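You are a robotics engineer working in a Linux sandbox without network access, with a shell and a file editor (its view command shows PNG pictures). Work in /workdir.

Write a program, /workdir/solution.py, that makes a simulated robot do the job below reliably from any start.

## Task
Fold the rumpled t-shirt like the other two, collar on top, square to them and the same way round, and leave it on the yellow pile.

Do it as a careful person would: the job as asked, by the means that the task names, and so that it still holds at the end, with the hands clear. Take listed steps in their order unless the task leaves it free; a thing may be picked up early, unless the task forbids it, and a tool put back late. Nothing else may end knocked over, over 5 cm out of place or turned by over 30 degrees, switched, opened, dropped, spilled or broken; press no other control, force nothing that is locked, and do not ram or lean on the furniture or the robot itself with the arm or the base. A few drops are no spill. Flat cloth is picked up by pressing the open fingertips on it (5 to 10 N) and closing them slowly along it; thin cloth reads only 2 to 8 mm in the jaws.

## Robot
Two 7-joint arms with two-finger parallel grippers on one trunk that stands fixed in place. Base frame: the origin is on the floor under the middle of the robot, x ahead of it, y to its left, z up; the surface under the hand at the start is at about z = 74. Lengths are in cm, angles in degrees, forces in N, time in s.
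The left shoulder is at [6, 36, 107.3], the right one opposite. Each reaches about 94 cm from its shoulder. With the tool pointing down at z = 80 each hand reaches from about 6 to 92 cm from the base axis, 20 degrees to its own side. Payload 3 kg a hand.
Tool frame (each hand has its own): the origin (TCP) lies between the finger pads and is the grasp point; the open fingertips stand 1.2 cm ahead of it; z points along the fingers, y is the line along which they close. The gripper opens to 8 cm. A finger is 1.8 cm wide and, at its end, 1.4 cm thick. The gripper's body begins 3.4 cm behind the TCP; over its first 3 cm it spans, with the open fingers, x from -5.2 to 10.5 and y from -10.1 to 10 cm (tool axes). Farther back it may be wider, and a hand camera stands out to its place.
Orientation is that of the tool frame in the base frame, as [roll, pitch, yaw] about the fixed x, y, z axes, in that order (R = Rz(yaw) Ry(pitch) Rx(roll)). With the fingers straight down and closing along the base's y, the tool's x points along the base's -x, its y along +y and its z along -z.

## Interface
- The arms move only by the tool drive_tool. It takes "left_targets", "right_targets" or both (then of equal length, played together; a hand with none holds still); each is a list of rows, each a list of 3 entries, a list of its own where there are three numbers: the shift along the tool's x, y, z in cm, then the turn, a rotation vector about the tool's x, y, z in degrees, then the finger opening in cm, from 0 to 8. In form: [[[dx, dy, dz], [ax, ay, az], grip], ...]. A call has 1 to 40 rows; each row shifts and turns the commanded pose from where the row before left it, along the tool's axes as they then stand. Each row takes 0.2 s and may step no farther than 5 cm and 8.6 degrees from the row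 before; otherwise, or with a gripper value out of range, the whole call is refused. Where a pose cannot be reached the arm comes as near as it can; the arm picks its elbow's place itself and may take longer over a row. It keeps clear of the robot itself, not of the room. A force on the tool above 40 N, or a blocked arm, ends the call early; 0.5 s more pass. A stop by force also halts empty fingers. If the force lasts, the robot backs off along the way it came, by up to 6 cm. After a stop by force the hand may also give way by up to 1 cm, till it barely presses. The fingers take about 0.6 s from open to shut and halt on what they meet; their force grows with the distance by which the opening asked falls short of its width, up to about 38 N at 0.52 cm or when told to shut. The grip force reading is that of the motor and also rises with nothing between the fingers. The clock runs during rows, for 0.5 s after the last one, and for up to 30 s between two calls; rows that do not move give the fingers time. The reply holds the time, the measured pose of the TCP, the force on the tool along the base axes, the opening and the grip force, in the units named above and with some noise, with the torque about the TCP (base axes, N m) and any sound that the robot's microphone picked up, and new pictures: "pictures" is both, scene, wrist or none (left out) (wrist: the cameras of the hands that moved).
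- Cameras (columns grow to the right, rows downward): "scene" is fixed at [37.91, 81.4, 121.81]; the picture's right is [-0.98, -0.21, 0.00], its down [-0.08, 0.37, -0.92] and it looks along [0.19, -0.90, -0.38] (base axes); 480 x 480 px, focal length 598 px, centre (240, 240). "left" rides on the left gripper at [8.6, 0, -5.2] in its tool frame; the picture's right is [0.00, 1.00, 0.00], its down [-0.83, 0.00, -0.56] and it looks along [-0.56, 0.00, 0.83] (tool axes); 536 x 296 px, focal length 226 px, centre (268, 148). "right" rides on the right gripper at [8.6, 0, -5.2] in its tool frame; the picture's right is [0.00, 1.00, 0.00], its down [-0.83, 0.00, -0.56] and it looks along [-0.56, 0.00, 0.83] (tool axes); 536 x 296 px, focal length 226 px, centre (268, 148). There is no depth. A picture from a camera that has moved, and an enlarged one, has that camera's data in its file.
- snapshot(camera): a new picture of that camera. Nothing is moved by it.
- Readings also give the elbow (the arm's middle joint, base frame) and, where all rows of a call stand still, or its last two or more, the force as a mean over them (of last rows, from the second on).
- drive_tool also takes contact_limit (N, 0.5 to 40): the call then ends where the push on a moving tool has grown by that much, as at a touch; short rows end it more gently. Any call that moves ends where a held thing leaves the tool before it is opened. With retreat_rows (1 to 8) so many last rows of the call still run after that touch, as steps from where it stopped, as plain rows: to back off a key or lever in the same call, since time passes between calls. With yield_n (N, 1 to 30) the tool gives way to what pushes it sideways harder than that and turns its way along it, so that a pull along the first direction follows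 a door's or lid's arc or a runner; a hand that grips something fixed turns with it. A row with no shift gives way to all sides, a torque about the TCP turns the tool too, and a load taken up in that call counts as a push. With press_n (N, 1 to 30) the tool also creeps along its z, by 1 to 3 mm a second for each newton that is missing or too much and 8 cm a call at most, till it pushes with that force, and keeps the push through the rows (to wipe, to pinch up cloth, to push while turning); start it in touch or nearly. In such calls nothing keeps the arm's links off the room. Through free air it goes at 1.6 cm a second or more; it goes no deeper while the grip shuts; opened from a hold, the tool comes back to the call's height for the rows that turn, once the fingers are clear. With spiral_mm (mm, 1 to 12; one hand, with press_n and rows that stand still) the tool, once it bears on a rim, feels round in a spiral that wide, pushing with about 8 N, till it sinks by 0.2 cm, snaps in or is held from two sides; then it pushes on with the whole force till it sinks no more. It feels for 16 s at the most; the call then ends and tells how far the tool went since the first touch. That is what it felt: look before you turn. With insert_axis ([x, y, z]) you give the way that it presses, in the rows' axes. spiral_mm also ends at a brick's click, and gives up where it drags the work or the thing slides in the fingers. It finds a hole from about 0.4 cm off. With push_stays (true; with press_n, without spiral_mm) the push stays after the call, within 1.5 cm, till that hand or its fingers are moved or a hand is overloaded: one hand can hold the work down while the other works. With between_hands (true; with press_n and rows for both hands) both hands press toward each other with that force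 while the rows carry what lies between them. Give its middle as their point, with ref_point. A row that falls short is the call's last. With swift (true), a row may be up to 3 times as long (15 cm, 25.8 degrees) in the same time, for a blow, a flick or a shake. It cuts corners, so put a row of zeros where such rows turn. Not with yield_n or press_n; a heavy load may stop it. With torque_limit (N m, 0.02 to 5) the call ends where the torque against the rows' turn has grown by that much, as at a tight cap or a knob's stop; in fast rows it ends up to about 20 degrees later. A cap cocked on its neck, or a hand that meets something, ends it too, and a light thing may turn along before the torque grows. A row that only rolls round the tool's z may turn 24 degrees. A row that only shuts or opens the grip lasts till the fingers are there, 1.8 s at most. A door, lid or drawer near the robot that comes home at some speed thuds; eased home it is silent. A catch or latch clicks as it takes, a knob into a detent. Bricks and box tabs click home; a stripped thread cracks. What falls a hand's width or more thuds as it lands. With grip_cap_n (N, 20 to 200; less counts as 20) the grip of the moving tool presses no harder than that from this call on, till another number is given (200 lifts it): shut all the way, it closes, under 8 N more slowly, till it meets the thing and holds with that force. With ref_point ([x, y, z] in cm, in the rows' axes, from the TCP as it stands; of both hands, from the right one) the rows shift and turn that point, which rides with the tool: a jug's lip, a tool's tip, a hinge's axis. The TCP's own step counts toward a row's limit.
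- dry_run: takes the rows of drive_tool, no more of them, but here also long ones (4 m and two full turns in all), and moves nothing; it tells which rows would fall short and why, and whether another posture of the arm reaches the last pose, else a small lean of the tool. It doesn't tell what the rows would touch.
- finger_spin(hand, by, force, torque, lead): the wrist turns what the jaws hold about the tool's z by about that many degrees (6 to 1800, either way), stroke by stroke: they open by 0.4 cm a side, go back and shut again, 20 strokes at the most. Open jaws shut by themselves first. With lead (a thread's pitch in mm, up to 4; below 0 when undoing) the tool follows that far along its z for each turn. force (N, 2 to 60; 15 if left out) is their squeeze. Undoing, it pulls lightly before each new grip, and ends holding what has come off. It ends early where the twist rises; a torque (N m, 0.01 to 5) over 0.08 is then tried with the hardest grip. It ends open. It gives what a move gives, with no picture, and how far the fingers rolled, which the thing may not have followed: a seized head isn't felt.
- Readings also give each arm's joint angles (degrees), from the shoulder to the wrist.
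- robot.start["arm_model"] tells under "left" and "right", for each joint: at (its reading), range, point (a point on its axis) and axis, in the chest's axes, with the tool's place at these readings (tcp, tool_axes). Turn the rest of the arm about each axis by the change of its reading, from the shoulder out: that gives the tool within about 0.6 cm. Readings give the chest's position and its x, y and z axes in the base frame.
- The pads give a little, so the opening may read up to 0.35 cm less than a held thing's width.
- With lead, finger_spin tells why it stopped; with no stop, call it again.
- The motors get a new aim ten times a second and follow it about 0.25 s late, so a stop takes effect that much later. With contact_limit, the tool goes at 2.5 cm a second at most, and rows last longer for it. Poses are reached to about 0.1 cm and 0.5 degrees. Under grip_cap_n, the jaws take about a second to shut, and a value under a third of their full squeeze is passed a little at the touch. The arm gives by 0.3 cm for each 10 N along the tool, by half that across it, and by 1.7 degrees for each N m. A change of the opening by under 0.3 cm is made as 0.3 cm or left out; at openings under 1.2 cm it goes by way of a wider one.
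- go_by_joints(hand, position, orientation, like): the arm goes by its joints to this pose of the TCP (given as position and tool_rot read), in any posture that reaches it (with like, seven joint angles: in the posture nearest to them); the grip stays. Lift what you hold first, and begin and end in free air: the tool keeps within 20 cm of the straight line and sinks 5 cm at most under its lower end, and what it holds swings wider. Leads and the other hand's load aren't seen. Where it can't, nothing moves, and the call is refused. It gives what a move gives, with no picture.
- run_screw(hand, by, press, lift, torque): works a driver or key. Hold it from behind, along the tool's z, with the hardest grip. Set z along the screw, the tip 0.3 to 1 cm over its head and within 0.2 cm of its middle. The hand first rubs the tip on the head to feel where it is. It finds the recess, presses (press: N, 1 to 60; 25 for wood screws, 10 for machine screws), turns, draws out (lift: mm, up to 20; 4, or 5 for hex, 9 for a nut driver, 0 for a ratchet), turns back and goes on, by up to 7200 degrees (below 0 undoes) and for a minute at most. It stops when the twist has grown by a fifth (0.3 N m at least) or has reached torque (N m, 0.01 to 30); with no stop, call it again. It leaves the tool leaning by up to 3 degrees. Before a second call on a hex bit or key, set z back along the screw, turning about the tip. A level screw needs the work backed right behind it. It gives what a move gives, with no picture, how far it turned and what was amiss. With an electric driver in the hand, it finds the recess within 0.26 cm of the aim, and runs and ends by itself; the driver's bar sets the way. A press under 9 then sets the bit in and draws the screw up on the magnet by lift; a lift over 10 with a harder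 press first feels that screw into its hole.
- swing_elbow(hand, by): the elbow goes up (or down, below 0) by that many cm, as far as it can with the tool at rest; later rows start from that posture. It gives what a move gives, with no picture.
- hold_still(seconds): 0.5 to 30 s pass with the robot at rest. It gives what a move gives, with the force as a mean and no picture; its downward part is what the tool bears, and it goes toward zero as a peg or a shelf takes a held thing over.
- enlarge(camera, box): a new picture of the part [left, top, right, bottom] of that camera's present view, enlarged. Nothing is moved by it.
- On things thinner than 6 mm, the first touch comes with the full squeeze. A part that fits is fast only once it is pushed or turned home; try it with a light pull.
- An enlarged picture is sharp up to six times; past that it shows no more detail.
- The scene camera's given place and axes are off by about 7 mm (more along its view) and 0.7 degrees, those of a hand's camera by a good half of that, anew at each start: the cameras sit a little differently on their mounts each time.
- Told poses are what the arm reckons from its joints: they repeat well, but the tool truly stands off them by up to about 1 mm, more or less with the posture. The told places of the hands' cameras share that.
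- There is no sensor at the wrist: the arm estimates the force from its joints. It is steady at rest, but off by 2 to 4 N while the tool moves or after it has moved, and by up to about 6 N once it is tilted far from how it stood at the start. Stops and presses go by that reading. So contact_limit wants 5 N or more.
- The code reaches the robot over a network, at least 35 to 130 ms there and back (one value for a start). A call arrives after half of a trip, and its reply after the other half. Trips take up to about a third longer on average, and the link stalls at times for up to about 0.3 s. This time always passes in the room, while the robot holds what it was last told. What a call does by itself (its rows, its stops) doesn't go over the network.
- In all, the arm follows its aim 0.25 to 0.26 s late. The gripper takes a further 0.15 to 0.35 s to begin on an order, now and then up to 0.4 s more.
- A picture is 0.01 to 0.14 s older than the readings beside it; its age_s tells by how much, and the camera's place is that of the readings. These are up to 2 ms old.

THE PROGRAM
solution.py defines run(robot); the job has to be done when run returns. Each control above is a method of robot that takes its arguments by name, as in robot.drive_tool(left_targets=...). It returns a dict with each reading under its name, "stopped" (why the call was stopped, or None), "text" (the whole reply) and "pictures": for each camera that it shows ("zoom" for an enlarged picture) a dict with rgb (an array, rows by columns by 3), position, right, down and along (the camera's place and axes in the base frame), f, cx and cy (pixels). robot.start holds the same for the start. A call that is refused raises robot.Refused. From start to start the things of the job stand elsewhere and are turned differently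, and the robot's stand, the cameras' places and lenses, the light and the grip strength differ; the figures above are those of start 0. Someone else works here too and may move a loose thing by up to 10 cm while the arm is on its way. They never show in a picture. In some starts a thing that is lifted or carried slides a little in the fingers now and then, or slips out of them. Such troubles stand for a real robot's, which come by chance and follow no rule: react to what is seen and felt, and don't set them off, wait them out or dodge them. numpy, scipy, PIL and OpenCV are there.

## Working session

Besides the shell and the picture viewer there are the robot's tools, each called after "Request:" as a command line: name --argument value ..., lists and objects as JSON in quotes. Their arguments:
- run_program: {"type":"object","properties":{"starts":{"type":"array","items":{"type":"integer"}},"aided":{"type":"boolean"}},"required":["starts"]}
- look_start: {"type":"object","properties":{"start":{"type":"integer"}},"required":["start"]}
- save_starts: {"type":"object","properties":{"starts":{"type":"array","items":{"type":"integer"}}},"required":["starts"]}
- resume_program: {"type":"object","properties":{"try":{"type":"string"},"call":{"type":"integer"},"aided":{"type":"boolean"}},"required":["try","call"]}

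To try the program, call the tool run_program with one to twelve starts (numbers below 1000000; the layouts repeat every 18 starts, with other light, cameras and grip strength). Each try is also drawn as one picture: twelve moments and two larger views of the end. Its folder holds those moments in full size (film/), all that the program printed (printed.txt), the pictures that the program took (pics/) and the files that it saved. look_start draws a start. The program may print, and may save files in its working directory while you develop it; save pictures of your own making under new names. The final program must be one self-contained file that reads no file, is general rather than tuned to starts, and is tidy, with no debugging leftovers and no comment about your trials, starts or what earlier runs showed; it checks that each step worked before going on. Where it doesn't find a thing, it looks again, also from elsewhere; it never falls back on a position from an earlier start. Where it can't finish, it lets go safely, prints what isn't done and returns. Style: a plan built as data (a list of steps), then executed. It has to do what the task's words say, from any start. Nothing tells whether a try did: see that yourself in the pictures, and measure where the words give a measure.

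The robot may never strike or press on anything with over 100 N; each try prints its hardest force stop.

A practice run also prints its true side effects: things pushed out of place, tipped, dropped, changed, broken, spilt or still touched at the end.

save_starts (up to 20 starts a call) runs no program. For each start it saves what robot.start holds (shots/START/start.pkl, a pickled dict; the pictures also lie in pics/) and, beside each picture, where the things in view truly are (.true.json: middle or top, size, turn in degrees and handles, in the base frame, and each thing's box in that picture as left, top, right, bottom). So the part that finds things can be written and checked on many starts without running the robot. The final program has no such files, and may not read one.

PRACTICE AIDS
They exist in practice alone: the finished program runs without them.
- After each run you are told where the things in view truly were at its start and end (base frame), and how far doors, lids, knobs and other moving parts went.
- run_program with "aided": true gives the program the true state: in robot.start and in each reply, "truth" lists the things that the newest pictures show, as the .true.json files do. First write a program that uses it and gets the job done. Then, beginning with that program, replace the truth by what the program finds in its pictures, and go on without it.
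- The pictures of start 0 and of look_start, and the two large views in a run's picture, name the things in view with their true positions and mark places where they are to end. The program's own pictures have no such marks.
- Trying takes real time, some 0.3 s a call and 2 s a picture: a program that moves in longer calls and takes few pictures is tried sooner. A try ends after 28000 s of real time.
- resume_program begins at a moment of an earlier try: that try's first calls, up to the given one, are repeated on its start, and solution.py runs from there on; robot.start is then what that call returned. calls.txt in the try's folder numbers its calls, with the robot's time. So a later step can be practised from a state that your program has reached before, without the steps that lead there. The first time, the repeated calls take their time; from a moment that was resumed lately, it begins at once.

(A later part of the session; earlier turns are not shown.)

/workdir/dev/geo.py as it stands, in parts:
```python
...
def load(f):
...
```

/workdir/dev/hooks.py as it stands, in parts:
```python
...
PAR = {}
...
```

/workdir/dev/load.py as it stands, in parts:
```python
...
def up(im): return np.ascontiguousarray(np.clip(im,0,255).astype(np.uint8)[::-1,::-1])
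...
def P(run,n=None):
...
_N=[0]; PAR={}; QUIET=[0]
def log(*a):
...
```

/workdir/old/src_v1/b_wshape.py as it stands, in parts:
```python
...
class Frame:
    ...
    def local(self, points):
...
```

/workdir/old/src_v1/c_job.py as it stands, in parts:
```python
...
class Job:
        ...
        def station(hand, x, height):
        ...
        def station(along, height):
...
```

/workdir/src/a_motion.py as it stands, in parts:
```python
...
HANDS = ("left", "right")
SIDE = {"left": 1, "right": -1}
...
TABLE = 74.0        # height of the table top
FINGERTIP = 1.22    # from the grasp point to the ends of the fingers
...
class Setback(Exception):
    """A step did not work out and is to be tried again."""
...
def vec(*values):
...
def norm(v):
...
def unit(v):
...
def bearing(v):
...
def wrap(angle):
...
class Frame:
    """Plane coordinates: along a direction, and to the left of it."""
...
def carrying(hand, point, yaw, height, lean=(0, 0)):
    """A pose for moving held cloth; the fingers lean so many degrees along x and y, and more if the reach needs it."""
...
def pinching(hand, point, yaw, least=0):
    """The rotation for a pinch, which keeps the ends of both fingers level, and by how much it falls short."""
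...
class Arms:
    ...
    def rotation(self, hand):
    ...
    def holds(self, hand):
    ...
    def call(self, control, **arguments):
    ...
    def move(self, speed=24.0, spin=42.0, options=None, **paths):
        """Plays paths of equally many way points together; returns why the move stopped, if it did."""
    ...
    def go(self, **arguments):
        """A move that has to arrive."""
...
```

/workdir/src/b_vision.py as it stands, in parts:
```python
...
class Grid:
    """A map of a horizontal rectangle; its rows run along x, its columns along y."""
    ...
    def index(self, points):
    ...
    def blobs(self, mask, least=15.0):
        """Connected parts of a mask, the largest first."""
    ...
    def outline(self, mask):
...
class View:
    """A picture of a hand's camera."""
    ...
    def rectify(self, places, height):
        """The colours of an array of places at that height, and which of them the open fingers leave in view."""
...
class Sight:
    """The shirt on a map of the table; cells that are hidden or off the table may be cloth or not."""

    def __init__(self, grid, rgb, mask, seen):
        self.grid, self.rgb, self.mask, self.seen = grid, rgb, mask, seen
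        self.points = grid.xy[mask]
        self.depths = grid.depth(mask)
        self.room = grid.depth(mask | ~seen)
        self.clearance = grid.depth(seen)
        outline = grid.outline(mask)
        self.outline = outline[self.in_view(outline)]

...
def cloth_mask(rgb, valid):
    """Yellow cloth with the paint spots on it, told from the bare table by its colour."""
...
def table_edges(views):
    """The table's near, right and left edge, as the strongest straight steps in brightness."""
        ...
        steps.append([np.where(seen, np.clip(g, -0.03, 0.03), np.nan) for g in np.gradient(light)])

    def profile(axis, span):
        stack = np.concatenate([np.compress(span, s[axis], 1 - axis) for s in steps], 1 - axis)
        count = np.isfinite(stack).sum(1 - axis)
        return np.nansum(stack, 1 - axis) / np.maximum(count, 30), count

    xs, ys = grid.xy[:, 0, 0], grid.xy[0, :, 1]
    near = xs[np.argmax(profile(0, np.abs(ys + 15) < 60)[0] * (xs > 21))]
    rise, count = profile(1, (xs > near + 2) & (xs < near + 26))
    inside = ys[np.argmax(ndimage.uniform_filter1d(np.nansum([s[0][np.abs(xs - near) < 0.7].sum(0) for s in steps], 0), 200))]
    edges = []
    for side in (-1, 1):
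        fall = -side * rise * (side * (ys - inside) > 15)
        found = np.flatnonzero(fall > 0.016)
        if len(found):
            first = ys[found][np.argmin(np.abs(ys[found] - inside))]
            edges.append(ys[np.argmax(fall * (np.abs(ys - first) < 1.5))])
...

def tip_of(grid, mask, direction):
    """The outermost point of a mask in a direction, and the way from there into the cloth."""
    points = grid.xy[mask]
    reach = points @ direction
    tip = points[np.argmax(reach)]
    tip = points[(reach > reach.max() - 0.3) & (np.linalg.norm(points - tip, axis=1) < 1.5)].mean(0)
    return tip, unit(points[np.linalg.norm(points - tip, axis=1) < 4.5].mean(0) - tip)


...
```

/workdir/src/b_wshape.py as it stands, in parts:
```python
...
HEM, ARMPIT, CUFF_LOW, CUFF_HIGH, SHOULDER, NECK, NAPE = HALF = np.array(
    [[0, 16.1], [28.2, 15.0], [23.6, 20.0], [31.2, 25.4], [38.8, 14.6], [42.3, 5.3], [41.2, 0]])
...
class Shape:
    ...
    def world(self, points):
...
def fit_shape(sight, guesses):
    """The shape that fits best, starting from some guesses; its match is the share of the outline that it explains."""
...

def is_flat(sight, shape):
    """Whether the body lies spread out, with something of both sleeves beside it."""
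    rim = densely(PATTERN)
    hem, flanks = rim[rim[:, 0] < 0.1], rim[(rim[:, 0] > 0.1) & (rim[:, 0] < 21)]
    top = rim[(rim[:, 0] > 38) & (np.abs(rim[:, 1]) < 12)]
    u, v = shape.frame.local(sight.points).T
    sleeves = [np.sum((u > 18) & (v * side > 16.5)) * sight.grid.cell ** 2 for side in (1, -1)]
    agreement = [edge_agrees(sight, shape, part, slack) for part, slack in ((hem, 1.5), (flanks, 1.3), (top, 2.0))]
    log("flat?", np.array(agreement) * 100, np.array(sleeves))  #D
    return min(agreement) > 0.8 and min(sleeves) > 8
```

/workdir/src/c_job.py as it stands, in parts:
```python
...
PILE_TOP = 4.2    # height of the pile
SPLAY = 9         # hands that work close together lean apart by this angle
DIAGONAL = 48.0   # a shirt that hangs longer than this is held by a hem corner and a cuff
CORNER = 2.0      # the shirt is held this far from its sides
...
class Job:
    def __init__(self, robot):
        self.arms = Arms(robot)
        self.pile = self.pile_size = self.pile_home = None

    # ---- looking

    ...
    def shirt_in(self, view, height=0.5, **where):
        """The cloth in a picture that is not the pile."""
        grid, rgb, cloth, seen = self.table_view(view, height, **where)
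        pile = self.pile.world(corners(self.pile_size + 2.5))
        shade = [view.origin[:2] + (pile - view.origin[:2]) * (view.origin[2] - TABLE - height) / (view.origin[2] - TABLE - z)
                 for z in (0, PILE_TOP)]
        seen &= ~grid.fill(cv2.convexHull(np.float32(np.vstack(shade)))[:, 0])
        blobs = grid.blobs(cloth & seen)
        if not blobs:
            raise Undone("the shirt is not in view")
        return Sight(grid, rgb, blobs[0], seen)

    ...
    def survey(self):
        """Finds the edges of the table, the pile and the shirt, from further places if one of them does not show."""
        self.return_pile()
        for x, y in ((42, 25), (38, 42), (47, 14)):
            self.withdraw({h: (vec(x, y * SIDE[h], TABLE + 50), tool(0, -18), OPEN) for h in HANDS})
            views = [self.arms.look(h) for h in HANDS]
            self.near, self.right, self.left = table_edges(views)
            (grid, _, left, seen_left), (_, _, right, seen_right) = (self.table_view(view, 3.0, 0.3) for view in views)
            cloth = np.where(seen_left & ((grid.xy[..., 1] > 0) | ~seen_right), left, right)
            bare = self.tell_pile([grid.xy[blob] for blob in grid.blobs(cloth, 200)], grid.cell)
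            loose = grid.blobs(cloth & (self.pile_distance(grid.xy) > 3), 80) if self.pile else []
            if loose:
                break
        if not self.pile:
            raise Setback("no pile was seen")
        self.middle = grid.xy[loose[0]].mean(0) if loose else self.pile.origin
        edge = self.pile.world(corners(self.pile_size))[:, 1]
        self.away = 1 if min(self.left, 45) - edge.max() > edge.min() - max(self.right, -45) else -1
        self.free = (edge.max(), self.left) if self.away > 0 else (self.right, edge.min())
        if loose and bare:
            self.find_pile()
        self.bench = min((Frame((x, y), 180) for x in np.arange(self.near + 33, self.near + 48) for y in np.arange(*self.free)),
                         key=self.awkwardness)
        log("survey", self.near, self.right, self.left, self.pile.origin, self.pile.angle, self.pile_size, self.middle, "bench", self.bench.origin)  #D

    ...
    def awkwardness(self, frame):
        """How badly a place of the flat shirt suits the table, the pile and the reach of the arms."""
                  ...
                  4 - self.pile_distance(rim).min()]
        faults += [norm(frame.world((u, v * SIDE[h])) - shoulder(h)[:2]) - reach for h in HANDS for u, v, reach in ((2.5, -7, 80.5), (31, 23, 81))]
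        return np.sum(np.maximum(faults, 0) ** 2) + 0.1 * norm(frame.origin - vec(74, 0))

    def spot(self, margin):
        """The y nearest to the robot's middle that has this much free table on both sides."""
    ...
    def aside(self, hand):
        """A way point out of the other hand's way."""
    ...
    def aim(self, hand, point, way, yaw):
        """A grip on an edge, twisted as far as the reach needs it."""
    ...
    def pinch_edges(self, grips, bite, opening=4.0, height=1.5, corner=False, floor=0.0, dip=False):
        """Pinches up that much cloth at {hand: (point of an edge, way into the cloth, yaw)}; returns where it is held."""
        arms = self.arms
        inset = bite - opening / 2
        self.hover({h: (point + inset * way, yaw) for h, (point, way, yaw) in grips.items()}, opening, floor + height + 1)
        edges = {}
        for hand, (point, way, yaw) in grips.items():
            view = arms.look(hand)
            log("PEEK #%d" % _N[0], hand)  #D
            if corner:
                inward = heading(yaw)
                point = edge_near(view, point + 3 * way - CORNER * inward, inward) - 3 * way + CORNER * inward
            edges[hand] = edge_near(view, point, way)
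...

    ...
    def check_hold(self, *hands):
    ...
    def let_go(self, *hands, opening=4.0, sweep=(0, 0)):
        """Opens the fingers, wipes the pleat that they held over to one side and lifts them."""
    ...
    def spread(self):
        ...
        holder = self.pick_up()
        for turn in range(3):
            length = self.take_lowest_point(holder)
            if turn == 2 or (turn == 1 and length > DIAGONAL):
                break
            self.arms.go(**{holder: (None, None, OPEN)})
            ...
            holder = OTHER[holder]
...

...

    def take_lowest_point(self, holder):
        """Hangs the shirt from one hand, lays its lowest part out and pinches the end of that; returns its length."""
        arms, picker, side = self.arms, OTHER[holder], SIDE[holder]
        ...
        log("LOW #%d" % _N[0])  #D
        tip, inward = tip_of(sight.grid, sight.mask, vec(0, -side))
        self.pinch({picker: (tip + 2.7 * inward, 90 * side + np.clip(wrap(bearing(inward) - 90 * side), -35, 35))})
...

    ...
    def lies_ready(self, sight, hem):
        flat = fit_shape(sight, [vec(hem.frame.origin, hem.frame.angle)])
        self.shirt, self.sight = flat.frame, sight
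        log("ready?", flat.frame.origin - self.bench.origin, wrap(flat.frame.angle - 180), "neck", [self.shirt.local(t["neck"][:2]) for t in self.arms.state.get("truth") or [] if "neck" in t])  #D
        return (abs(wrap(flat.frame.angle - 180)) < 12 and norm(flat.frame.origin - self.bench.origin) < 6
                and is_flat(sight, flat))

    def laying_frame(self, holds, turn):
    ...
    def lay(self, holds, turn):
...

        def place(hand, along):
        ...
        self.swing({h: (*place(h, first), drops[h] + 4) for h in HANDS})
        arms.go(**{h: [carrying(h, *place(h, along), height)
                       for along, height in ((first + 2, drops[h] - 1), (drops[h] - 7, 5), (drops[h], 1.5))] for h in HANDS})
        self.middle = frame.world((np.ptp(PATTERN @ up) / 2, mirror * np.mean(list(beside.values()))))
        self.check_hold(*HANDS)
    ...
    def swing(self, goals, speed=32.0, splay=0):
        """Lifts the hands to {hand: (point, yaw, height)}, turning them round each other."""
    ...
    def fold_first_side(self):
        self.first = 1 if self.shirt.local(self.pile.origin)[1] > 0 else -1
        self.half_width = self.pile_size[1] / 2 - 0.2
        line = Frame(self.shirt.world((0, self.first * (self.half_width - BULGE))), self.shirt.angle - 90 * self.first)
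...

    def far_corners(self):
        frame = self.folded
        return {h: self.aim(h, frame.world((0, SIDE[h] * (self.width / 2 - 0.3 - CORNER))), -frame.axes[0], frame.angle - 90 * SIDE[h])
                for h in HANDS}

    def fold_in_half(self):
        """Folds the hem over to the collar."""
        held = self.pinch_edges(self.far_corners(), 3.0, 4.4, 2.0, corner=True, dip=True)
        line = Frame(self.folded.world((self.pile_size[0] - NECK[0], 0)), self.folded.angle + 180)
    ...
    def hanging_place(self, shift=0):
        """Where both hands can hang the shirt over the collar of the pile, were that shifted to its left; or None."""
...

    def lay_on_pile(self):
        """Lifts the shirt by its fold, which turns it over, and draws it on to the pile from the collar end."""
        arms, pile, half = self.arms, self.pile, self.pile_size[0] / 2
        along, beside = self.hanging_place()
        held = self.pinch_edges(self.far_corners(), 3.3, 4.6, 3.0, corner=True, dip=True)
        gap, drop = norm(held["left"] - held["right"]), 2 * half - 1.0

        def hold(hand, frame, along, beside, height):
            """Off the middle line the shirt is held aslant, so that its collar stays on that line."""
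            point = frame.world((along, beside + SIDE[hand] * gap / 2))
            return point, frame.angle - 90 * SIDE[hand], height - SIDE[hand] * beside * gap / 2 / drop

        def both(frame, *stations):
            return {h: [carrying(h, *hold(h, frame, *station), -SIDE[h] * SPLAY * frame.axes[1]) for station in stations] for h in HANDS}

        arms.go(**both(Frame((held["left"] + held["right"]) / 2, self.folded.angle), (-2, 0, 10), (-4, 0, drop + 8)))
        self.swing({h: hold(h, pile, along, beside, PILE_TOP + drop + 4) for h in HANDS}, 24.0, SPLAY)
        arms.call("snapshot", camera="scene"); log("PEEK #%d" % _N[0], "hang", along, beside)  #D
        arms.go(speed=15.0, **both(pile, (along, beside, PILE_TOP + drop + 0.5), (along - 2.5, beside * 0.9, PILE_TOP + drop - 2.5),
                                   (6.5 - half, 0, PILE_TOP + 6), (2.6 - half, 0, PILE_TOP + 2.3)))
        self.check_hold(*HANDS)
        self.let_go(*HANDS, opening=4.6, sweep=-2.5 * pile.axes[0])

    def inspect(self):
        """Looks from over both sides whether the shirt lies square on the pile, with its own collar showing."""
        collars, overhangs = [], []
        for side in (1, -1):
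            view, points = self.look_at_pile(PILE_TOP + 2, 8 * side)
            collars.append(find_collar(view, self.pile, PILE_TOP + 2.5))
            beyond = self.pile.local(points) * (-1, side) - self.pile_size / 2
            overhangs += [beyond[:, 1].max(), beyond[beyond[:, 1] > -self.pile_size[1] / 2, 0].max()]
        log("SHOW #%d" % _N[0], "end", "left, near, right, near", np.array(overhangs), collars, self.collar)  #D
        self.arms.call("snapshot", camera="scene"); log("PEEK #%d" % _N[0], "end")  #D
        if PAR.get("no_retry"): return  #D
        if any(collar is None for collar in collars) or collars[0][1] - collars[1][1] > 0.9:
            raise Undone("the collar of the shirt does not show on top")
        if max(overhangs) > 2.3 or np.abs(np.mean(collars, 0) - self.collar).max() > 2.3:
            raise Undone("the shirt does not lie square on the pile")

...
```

View /workdir/view/m.png

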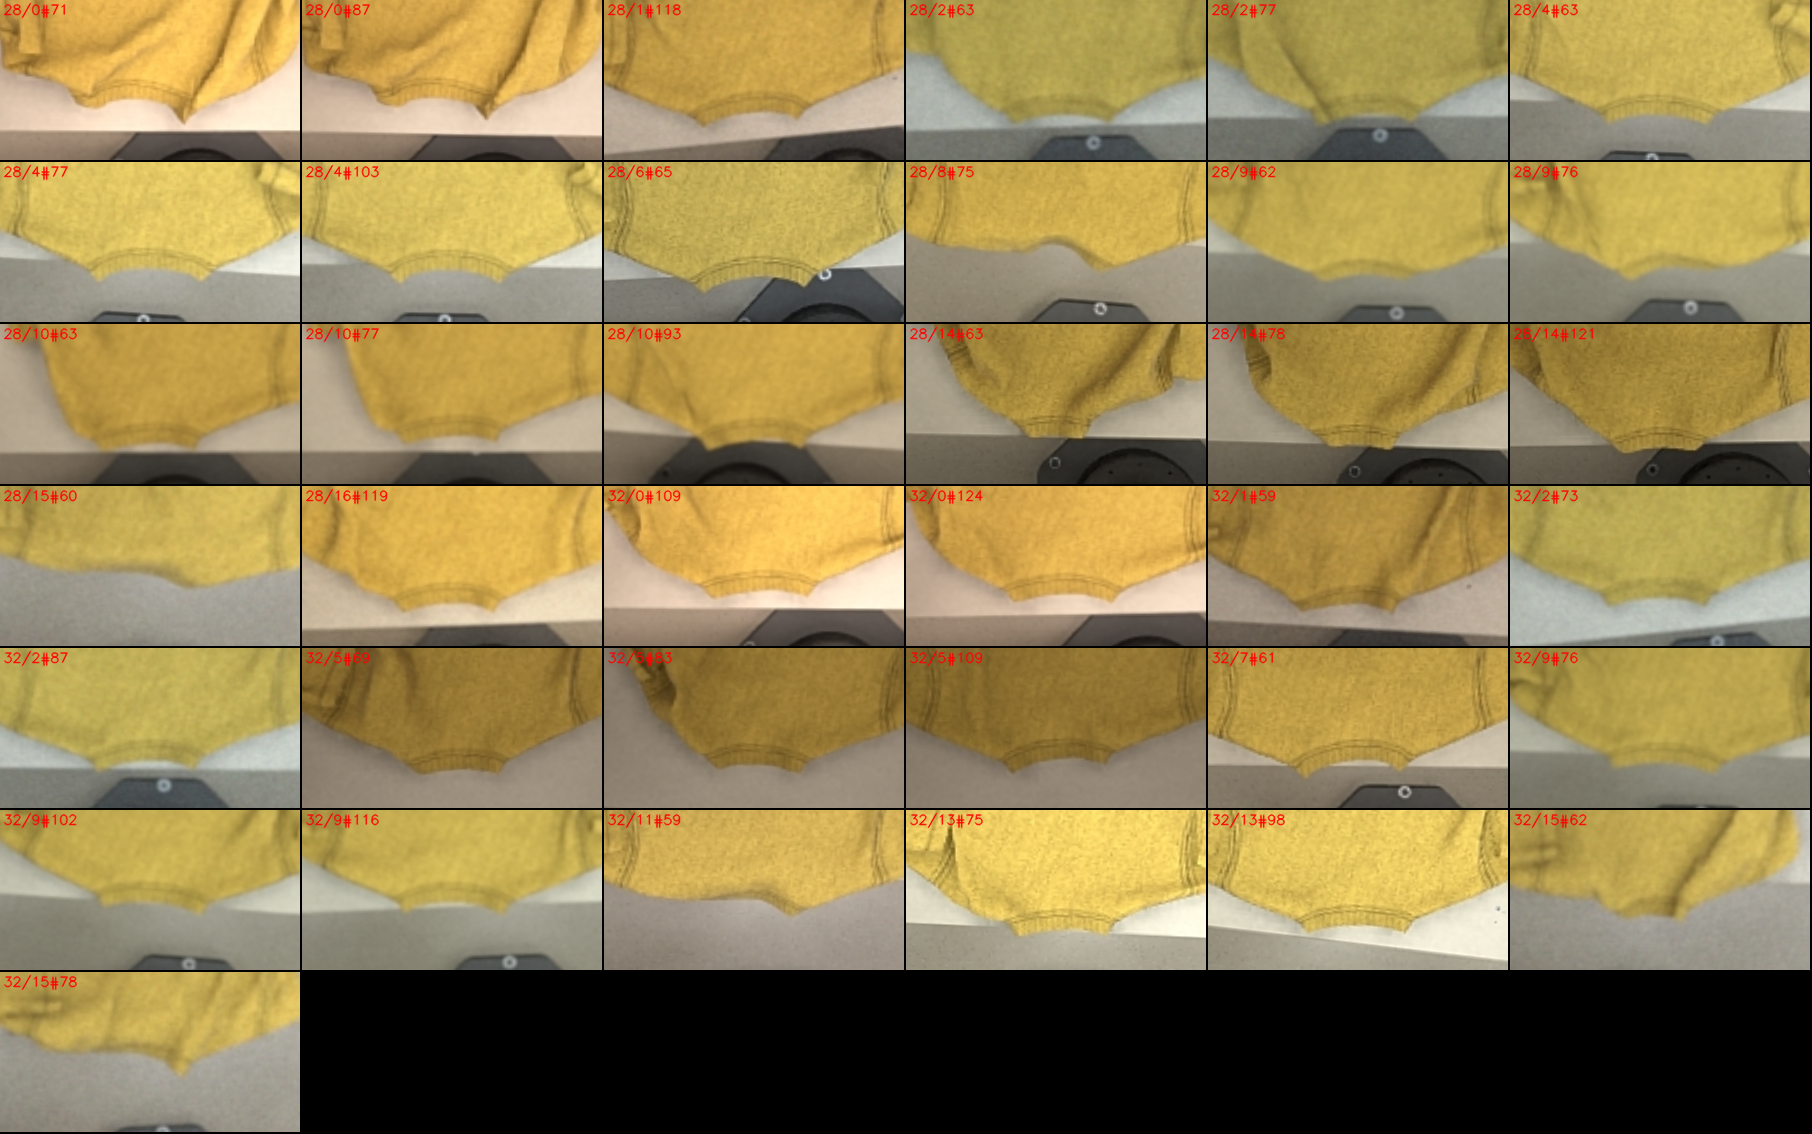

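```bash
cd /workdir && cat > dev/t9.py <<'E'
exec(open('/workdir/dev/load.py').read()); QUIET[0]=1
def collar_tips(view, frame,k):
    grid = Grid((33, -13), (48, 13), 0.1)
    rgb, seen = view.rectify(frame.world(grid.xy), TABLE + 0.3)
    points = grid.xy[grid.blobs(cloth_mask(rgb, seen))[0]]
    tips = [points[np.argmax(points @ (1, k * side))] for side in (1, -1)]
    return tips
for r,n,o,a,nk,near in pickle.load(open('/workdir/dev/flatcases.pkl','rb')):
    v=View(P(r,n)); out=[]
    for k in (.15,.22,.3):
        t=collar_tips(v,Frame(o,a),k); out.append('%5.1f %5.1f'%(t[0][1]-t[1][1],(t[0][1]+t[1][1])/2-nk[1]))
    print(r,n,'%5.1f'%nk[1],' | '.join(out))
E
python3 dev/t9.py
```

```text
028_start0 71   0.9   9.2  -1.2 |   9.8  -1.5 |   9.8  -1.5
028_start0 87   1.1   9.4  -1.3 |  10.0  -1.6 |  10.0  -1.6
028_start1 118   0.5   9.6  -0.5 |   9.6  -0.5 |   9.6  -0.5
028_start2 63  -2.0   9.5   0.5 |   9.5   0.5 |   9.5   0.5
028_start2 77  -1.1   9.2   0.6 |   9.2   0.6 |   9.2   0.6
028_start4 63  -0.1  10.0  -0.3 |  10.0  -0.3 |  10.0  -0.3
028_start4 77   0.1  10.5  -0.0 |  10.5  -0.0 |  10.5  -0.0
028_start4 103   0.4  10.2  -0.3 |  10.2  -0.3 |  10.2  -0.3
028_start6 65   1.0  10.1  -0.3 |  10.6  -0.0 |  10.6  -0.0
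028_start8 75  -2.0   0.4   4.5 |  15.6  -3.1 |  17.2  -2.3
028_start9 62  -2.5   8.3   0.7 |   8.3   0.7 |  12.6   2.5
028_start9 76  -2.2  11.1   2.2 |  11.1   2.2 |  12.4   2.8
028_start10 63  -1.3   8.9  -0.2 |   8.9  -0.2 |   8.9  -0.2
028_start10 77  -1.6   9.0  -0.2 |   9.0  -0.2 |   9.0  -0.2
028_start10 93  -1.7   8.7   0.1 |   8.7   0.1 |   9.1   0.3
028_start14 63  -3.4   4.7   0.1 |   4.7   0.1 |   4.7   0.1
028_start14 78  -3.1   5.6   0.2 |   5.6   0.2 |   5.6   0.2
028_start14 121   0.1   6.8  -0.1 |   6.8  -0.1 |   6.8  -0.1
028_start15 60  -1.2  16.2  -2.0 |  24.1   2.0 |  25.4   1.3
028_start16 119  -1.6   9.0  -0.4 |   9.0  -0.4 |   9.0  -0.4
032_start0 109  -1.8   9.3   0.7 |   9.3   0.7 |   9.3   0.7
032_start0 124  -2.5   9.8   0.7 |   9.8   0.7 |   9.8   0.7
032_start1 59  -0.2   9.2  -1.2 |   9.2  -1.2 |   9.2  -1.2
032_start2 73  -1.3   9.5  -0.3 |   9.5  -0.3 |   9.5  -0.3
032_start2 87  -0.4   9.4  -0.4 |   9.4  -0.4 |   9.4  -0.4
032_start5 69  -0.5   7.4   0.7 |   7.4   0.7 |   7.8   0.5
032_start5 83  -3.0   8.1   0.4 |   8.1   0.4 |   8.1   0.4
032_start5 109  -0.2   9.4   0.2 |   9.4   0.2 |   9.4   0.2
032_start7 61   0.8   9.8  -0.6 |   9.8  -0.6 |   9.8  -0.6
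032_start9 76  -2.8   9.9   0.4 |   9.9   0.4 |   9.9   0.4
032_start9 102  -2.0   9.7   0.2 |   9.7   0.2 |   9.7   0.2
032_start9 116  -1.2   9.8   0.1 |   9.8   0.1 |   9.8   0.1
032_start11 59  -0.7  13.6  -2.8 |  15.1  -3.6 |  15.8  -3.9
032_start13 75  -2.1   8.8   0.6 |   8.8   0.6 |   8.8   0.6
032_start13 98  -0.3   9.7  -0.2 |   9.7  -0.2 |   9.7  -0.2
032_start15 62   0.4   5.5  -0.6 |   5.5  -0.6 |  15.2  -5.5
032_start15 78   0.9   0.5   3.1 |  13.6  -3.4 |  14.0  -3.6
```

```bash
cd /workdir && cp -r src old/src_v4
python3 - <<'E'
import re
def sub(path,old,new,cnt=1):
    s=open(path).read(); assert s.count(old)>=1,(path,old); s=s.replace(old,new) if cnt==0 else s.replace(old,new,cnt); open(path,'w').write(s)
V='src/b_vision.py'; J='src/c_job.py'; W='src/b_wshape.py'
sub(V,'''    near = xs[np.argmax(profile(0, np.abs(ys + 15) < 60)[0] * (xs > 21))]
''','''    rise, count = profile(0, np.abs(ys + 15) < 60)
    near = xs[np.argmax(rise * count * (np.abs(xs - 39) < 18))]
''')
sub(V,'''def tip_of(grid, mask, direction):
    """The outermost point of a mask in a direction, and the way from there into the cloth."""
    points = grid.xy[mask]
    reach = points @ direction
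    tip = points[np.argmax(reach)]
    tip = points[(reach > reach.max() - 0.3) & (np.linalg.norm(points - tip, axis=1) < 1.5)].mean(0)
    return tip, unit(points[np.linalg.norm(points - tip, axis=1) < 4.5].mean(0) - tip)
''','''def tip_of(sight, direction, margin):
    """The most pointed place within a margin of the cloth's end in a direction, and the way from there into the cloth."""
    reach = sight.outline @ direction
    ends = sight.outline[reach > reach.max() - margin]
    around = np.linalg.norm(ends[:, None] - sight.points[::3], axis=2) < 10
    tip = ends[np.argmin(around.mean(1) - 0.0015 * ends @ direction)]
    return tip, unit(sight.points[np.linalg.norm(sight.points - tip, axis=1) < 4.5].mean(0) - tip)
''')
sub(W,'''def is_flat(sight, shape):
    """Whether the body lies spread out, with something of both sleeves beside it."""''','''def collar_tips(view, frame):
    """The two ends of the collar of a shirt that lies flat in a frame, in that frame."""
    grid = Grid((33, -13), (48, 13), 0.1)
    points = grid.xy[grid.blobs(cloth_mask(*view.rectify(frame.world(grid.xy), TABLE + 0.3)), 0)[0]]
    return np.array([points[np.argmax(points @ (1, 0.15 * side))] for side in (1, -1)])


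def is_flat(sight, shape):
    """Whether the body lies spread out, with something of both sleeves beside it."""''')
sub(W,"min(sleeves) > 8","min(sleeves) > 3")
sub(V,'''    def __init__(self, grid, rgb, mask, seen):
        self.grid, self.rgb, self.mask, self.seen = grid, rgb, mask, seen''','''    def __init__(self, view, grid, rgb, mask, seen):
        self.view, self.grid, self.rgb, self.mask = view, grid, rgb, mask''')
sub(J,"Sight(grid, rgb, blobs[0], seen)","Sight(view, grid, rgb, blobs[0], seen)")
sub(J,'''            self.near, self.right, self.left = table_edges(views)
''','''            if not self.pile:
                self.near, self.right, self.left = table_edges(views)
''')
sub(J,'''        self.pile = self.pile_size = self.pile_home = None
''','''        self.pile = self.pile_size = self.pile_home = None
        self.was_over_pile = False
''')
sub(J,'''        if not self.pile:
            raise Setback("no pile was seen")
''','''        if not self.pile or not (loose or self.was_over_pile):
            raise Setback("the shirt and the pile were not both seen")
''')
sub(J,'''        for turn in range(3):
            length = self.take_lowest_point(holder)
            if turn == 2 or (turn == 1 and length > DIAGONAL):
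                break''','''        for turn in range(5):
            length = self.take_lowest_point(holder, 7.0 if turn else 0.3)
            if turn == 4 or (turn and length > DIAGONAL):
                break''')
sub(J,'DIAGONAL = 48.0 ','DIAGONAL = 48.4 ')
sub(J,'''    def take_lowest_point(self, holder):
        """Hangs the shirt from one hand, lays its lowest part out and pinches the end of that; returns its length."""''','''    def take_lowest_point(self, holder, margin):
        """Hangs the shirt from one hand, lays its lowest part out and pinches a corner of that; returns its length."""''')
sub(J,"tip_of(sight.grid, sight.mask, vec(0, -side))","tip_of(sight, vec(0, -side), margin)")
sub(J,'''        arms = self.arms
        for hand in HANDS:
            if arms.holds(hand) and arms.position(hand)[2] > TABLE + 12:
                self.middle = vec(self.near + 24, self.spot(20))
                point = self.middle + vec(0, 10 * SIDE[hand])
                arms.move(**{hand: [(vec(point, min(arms.position(hand)[2], TABLE + 30)),), (vec(point, TABLE + 10),)]})
        for hand in HANDS:''','''        arms = self.arms
        holders = {h: arms.position(h) for h in HANDS if arms.holds(h)}
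        if holders and max(position[2] for position in holders.values()) > TABLE + 12:
            for hand in set(HANDS) - set(holders):
                arms.move(**{hand: [(arms.position(hand) + vec(0, 5 * SIDE[hand], 5), None, 5.0), self.aside(hand)]})
            self.middle = vec(self.near + 22, self.spot(25))
            shift = self.middle - np.mean(list(holders.values()), 0)[:2]
            arms.move(**{h: [(vec(position[:2] + shift, z),) for z in (np.clip(position[2], TABLE + 15, TABLE + 32), TABLE + 10)]
                         for h, position in holders.items()})
        for hand in HANDS:''')
sub(J,'''        flat = fit_shape(sight, [vec(hem.frame.origin, hem.frame.angle)])
        self.shirt, self.sight = flat.frame, sight
        log("ready?", flat.frame.origin - self.bench.origin, wrap(flat.frame.angle - 180), "neck", [self.shirt.local(t["neck"][:2]) for t in self.arms.state.get("truth") or [] if "neck" in t])  #D
        return (abs(wrap(flat.frame.angle - 180)) < 12 and norm(flat.frame.origin - self.bench.origin) < 6
                and is_flat(sight, flat))
''','''        """Whether the shirt lies flat and within reach; its frame runs from the middle of the hem to that of the collar."""
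        flat = fit_shape(sight, [vec(hem.frame.origin, hem.frame.angle)])
        if abs(wrap(flat.frame.angle - 180)) > 12 or norm(flat.frame.origin - self.bench.origin) > 6 or not is_flat(sight, flat):
            return False
        tips = collar_tips(sight.view, flat.frame)
        spread = 7.5 < tips[0, 1] - tips[1, 1] < 11.0
        overhangs = flat.frame.world(NAPE)[0] < self.near - 1
        self.sight, self.shirt = sight, Frame(flat.frame.origin, flat.frame.angle + spread * bearing(tips.mean(0)))
        ends = self.corner_grips(Frame(self.shirt.origin, self.shirt.angle - 180), self.pile_size[1])
        log("ready?", flat.frame.origin - self.bench.origin, wrap(self.shirt.angle - 180), "tips", tips[:, 1], "neck", [self.shirt.local(t["neck"][:2]) for t in self.arms.state.get("truth") or [] if "neck" in t], "short", [pinching(h, point + way, yaw)[1] for h, (point, way, yaw) in ends.items()])  #D
        return (spread or overhangs) and all(pinching(h, point + way, yaw)[1] < 0.2 for h, (point, way, yaw) in ends.items())
''')
sub(J,'''    def far_corners(self):
        frame = self.folded
        return {h: self.aim(h, frame.world((0, SIDE[h] * (self.width / 2 - 0.3 - CORNER))), -frame.axes[0], frame.angle - 90 * SIDE[h])
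                for h in HANDS}
''','''    def corner_grips(self, end, width):
        """Grips on the two corners of the far end of the folded shirt."""
        return {h: self.aim(h, end.world((0, SIDE[h] * (width / 2 - 0.3 - CORNER))), -end.axes[0], end.angle - 90 * SIDE[h]) for h in HANDS}
''')
sub(J,"self.far_corners()","self.corner_grips(self.folded, self.width)",0)
sub(J,"self.pile_size[1] / 2 - 0.2","self.pile_size[1] / 2 + 0.1")
sub(J,"((2.5, -7, 80.5), (31, 23, 81))","((2.5, -7, 80.0), (31, 23, 81))")
sub(J,'''        arms.go(**{h: [carrying(h, *place(h, along), height)
                       for along, height in ((first + 2, drops[h] - 1), (drops[h] - 7, 5), (drops[h], 1.5))] for h in HANDS})
''','''        if up[0] < 0 and PAR.get("steep"): arms.call("snapshot", camera="scene"); log("PEEK #%d" % _N[0], "hem")  #D
        arms.go(**{h: [carrying(h, *place(h, along), height)
                       for along, height in (((first + 3, drops[h] - 1), (first + 19, drops[h] - 18)) if up[0] < 0 and PAR.get("steep") else ((first + 2, drops[h] - 1),)) + ((drops[h] - 7, 5), (drops[h], 1.5))] for h in HANDS})
''')
s=open(J).read()
a=s.index("    def lay_on_pile(self):"); b=s.index("    def inspect(self):")
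s=s[:a]+'''    def lay_on_pile(self):
        """Lifts the shirt by its fold, which turns it over, and draws it on to the pile from the collar end."""
        held = self.pinch_edges(self.corner_grips(self.folded, self.width), 3.3, 4.6, 3.0, corner=True, dip=True)
        self.carry_to_pile(held)
        self.check_hold(*HANDS)
        self.let_go(*HANDS, opening=4.0 if PAR["lean"] else 4.6, sweep=-2.5 * self.pile.axes[0])

    def carry_to_pile(self, held):
        arms, pile, half = self.arms, self.pile, self.pile_size[0] / 2
        along, beside = self.hanging_place()
        gap, drop = norm(held["left"] - held["right"]), 2 * half - 1.0

        def hold(hand, frame, along, beside, height):
            """Off the middle line the shirt is held aslant, so that its collar stays on that line."""
            point = frame.world((along, beside + SIDE[hand] * gap / 2))
            return point, frame.angle - 90 * SIDE[hand], height - SIDE[hand] * beside * gap / 2 / drop

        def both(frame, splay, stations):
            return {h: [carrying(h, *hold(h, frame, *station), vec(lean, -SIDE[h] * splay) @ frame.axes) for *station, lean in stations]
                    for h in HANDS}

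        start = Frame((held["left"] + held["right"]) / 2, self.folded.angle)
        arms.go(**both(start, WIDE_SPLAY, [(-2, 0, 10, 0), (-4, 0, drop + 8, 0)]))
        self.was_over_pile = True
        self.swing({h: hold(h, pile, along, beside, PILE_TOP + drop + 4) for h in HANDS}, 24.0, WIDE_SPLAY)
        arms.call("snapshot", camera="scene"); log("PEEK #%d" % _N[0], "hang", along, beside)  #D
        stations = [(along, beside, PILE_TOP + drop + 0.5, 0), (along - 2.5, beside * 0.9, PILE_TOP + drop - 2.5, 0),
                    (6.5 - half, 0, PILE_TOP + 6, PAR["lean"] * 0.7), (2.6 - half, 0, PILE_TOP + 2.4, PAR["lean"])]
        for splay in WIDE_SPLAY + vec(0, 8, 16):
            stopped = arms.move(speed=15.0, **both(pile, splay, stations))
            if not stopped:
                return
            x, y, z = np.mean([arms.position(h) + arms.rotation(h).apply([0, 0, FINGERTIP]) for h in HANDS], 0)
            stations = [station for station in stations[:-1] if station[2] < z - TABLE] + stations[-1:]
            stations.insert(0, (*pile.local((x, y)), z - TABLE, stations[0][3]))
        raise Setback("the hands did not get over the pile: " + stopped)

'''+s[b:]
s=s.replace('''DIAGONAL =''','''WIDE_SPLAY = 15   # the same where the arms come close as well
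DIAGONAL =''',1)
open(J,'w').write(s)
E
cat dev/mock.py; cat dev/e15.py; grep -n "seen" src/b_wshape.py src/b_xholds.py src/c_job.py | grep "sight.seen"
```

```text
# offline smoke test: ideal kinematics, painted scene.  usage: mock.py LAYOUT [parity]
exec(open('/workdir/dev/load.py').read())
def note(*a): pass
def save(*a): pass
PAR.update(until=999,bite=2.4)
L=LAY[int(sys.argv[1])]; parity=len(sys.argv)<3; QUIET[0]=int(os.environ.get('Q',0))
SC={}
def disc(c,r): return np.array([c+r*heading(a)*(1+.15*np.sin(a/20)) for a in range(0,360,15)])
def rect(f,u0,u1,w): return f.world([[u0,w],[u1,w],[u1,-w],[u0,-w]])
PILE=Frame(L[3:5],L[5]); SC['polys']=[disc(vec(L[0]+22,L[4]+38),11)]; SC['spots']=[]; SC['top']=[]
class Robot:
    class Refused(Exception): pass
    def __init__(s):
        s.p={'left':vec(59,31,107),'right':vec(61,-21,110)}; s.r={h:tool() for h in HANDS}; s.w={h:8. for h in HANDS}; s.t=0; s.start=s.reply(); s.worst=0
    def reply(s,stopped=None,pics={}):
        d={'clock':s.t,'stopped':stopped,'text':'','pictures':pics}
        for h in HANDS: d.update({h+'_position':list(s.p[h]),h+'_tool_rot':list(s.r[h].as_euler('xyz',degrees=True)),h+'_grip_width':max(s.w[h],.3),h+'_finger_force':30,h+'_force':[0,0,0],h+'_joint angles':[0]*7})
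        return d
    def drive_tool(s,left_targets=None,right_targets=None,swift=False,contact_limit=None,**k):
        T={h:t for h,t in zip(HANDS,(left_targets,right_targets)) if t}; s.t+=.5; over={}
        for i in range(len(next(iter(T.values())))):
            s.t+=.2
            for h in T:
                sh,tu,g=T[h][i]; m=3 if swift else 1
                assert norm(sh)<=5*m and norm(tu)<=8.6*m and 0<=g<=8,(sh,tu,g)
                s.p[h]=s.p[h]+s.r[h].apply(sh); s.r[h]=s.r[h]*Rotation.from_rotvec(tu,degrees=True); s.w[h]=g
                st=stretch(h,s.p[h],s.r[h]); yw=abs(yaw_of(h,s.p[h],s.r[h])-easy_yaw(h,s.p[h]))
                if st>72 or yw>160: over[h]=max(over.get(h,(0,)),(round(st,1),round(yw),tuple(s.p[h].round())))
                top=s.p[h]-s.r[h].apply([0,0,29])
                if top[2]>134 and top[0]>L[0]+38: over['shelf']=top
                if contact_limit==5 and s.p[h][2]<TABLE+1.7: s.p[h][2]=TABLE+1.7; return s.reply('touch')
            if norm(s.p['left']-s.p['right'])<12: over['near']=norm(s.p['left']-s.p['right'])
        if over: print('   OVER',[f.name for f in traceback.extract_stack()[3:-1]],over)
        return s.reply()
    def hold_still(s,seconds): s.t+=seconds; return s.reply()
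    def snapshot(s,camera):
        if camera=='scene': return s.reply()
        r=s.r[camera]; pic=dict(position=s.p[camera]+r.apply([8.6,0,-5.2]),right=r.apply([0,1,0]),down=r.apply([-.83,0,-.56]),along=r.apply([-.56,0,.83]),f=226,cx=268,cy=148,rgb=np.zeros((296,536,3)))
        v=View(pic); rays=np.dstack([(np.stack(np.meshgrid(np.arange(536),np.arange(296)),-1)-v.centre)/v.focal,np.ones((296,536))])@v.axes; G=Grid((-20,-150),(140,120),.15)
        def at(z): return v.origin[:2]+rays[...,:2]*((z-v.origin[2])/np.minimum(rays[...,2:],-1e-3))
        q=at(TABLE); im=np.where(((q[...,0]>L[0])&(q[...,1]>L[1])&(q[...,1]<L[2]))[...,None],200.,90.)*np.ones(3)
        for z,polys,col in ((.5,SC['polys'],(220,180,60)),(.5,SC['spots'],(230,230,230)),(2,[rect(PILE,-10.9,10.9,9.1)],(220,180,60)),(3.2,[rect(PILE,-10.9,10.9,9.1)],(220,180,60)),(6.5,SC['top'],(220,180,60))):
            if polys: a=G.sample(np.any([G.fill(p) for p in polys],0).astype(np.float32),at(TABLE+z))[...,None]; im=im*(1-a)+a*np.array(col)
        pic['rgb']=im.astype(np.uint8); return s.reply(pics={camera:pic})
import traceback
def wrapm(name,before=None,after=None):
    f=getattr(Job,name)
    def g(self,*a,**k):
        if before: before(self,*a,**k)
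        r=f(self,*a,**k)
        if after: after(self,*a,**k)
        return r
    setattr(Job,name,g)
    for i,s in enumerate(PLAN): PLAN[i]=tuple(g if x is f else x for x in s)
def hanging_length(*a): return 49.
def put(shape,face):
    SC['shape']=shape; SC['face']=face
    G=Grid((0,-100),(110,90),.2); SC['polys']=[G.outline(shape.layers(G.xy).max(0)>0)]
    SC['spots']=[disc(shape.frame.world(p),1) for p in ((22,2),(18,-3),(25,-4))] if face else []
def low(j,holder): SC['polys']=[disc(vec(max(j.near+13,46),j.spot(17)+4*SIDE[holder]),7)]
def diag(j,*a):
    put(Shape(vec(min(j.near+36,78)-10.7,j.middle[1]-14,45.6,46,4.6)),False); SC['face0']=not parity
def laid(j,holds,turn):
    f=j.laying_frame(holds,turn); up=holds.up; ang=f.angle-bearing(up); face=SC.pop('face0',SC['face'])
    right=(holds.sideways[1]>0)==face     # left hand on the wearer's right
    mirror=np.sign(heading(turn*np.copysign(90,holds.turn)+90)@f.axes[1])
    if up[0]: face=(right==(mirror>0))==(up[0]>0); o=f.world((0,0)) if up[0]>0 else f.world((42.3,0))
    else: ang=f.angle+90*holds.sideways[0]; o=f.world((25.4,0))
    put(Shape(vec(o,ang)),face)
def fold1(j): put(Shape(vec(SC['shape'].frame.origin,SC['shape'].frame.angle,180*(j.first>0),-9.1)),False)
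def fold2(j): SC['polys']=[rect(SC['shape'].frame,0,42,9.1)]
def half(j): SC['polys']=[rect(SC['shape'].frame,20.5,42.7,9.1)]
def onpile(j): SC['polys']=[]; SC['top']=[rect(PILE,-11,11,9.1)]
wrapm('take_lowest_point',low); wrapm('lay_out',None,diag); wrapm('lay',None,laid); wrapm('fold_first_side',None,fold1); wrapm('fold_second_side',None,fold2); wrapm('fold_in_half',None,half); wrapm('lay_on_pile',None,onpile)
def slid(j,goal,tilt):
    PILE.origin=vec(goal)
    if SC['top']: onpile(j)
wrapm('slide_pile',None,slid)
def find_collar(view,frame,h): return vec(4.1,0) if abs(wrap(frame.angle-PILE.angle))<90 else None
SETBACKS=1
R=Robot(); carry_out(Job(R)); print('sim time %.0f'%R.t)
def run(robot):
    PAR.update(until=999)
    try:
        job = Job(robot); job.survey(); job.width = 18.2
        def truth():
            log("TRUTH", [(t["centre"], t["yaw"]) for t in job.arms.state["truth"] if "centre" in t and "yaw" in t])
        truth(); log("place", job.hanging_place())
        if job.hanging_place() is None:
            job.fetch_pile(); truth(); log("place", job.hanging_place(), job.pile_shift)
            job.return_pile(); job.find_pile(); truth()
    except Exception:
        log(traceback.format_exc())
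```

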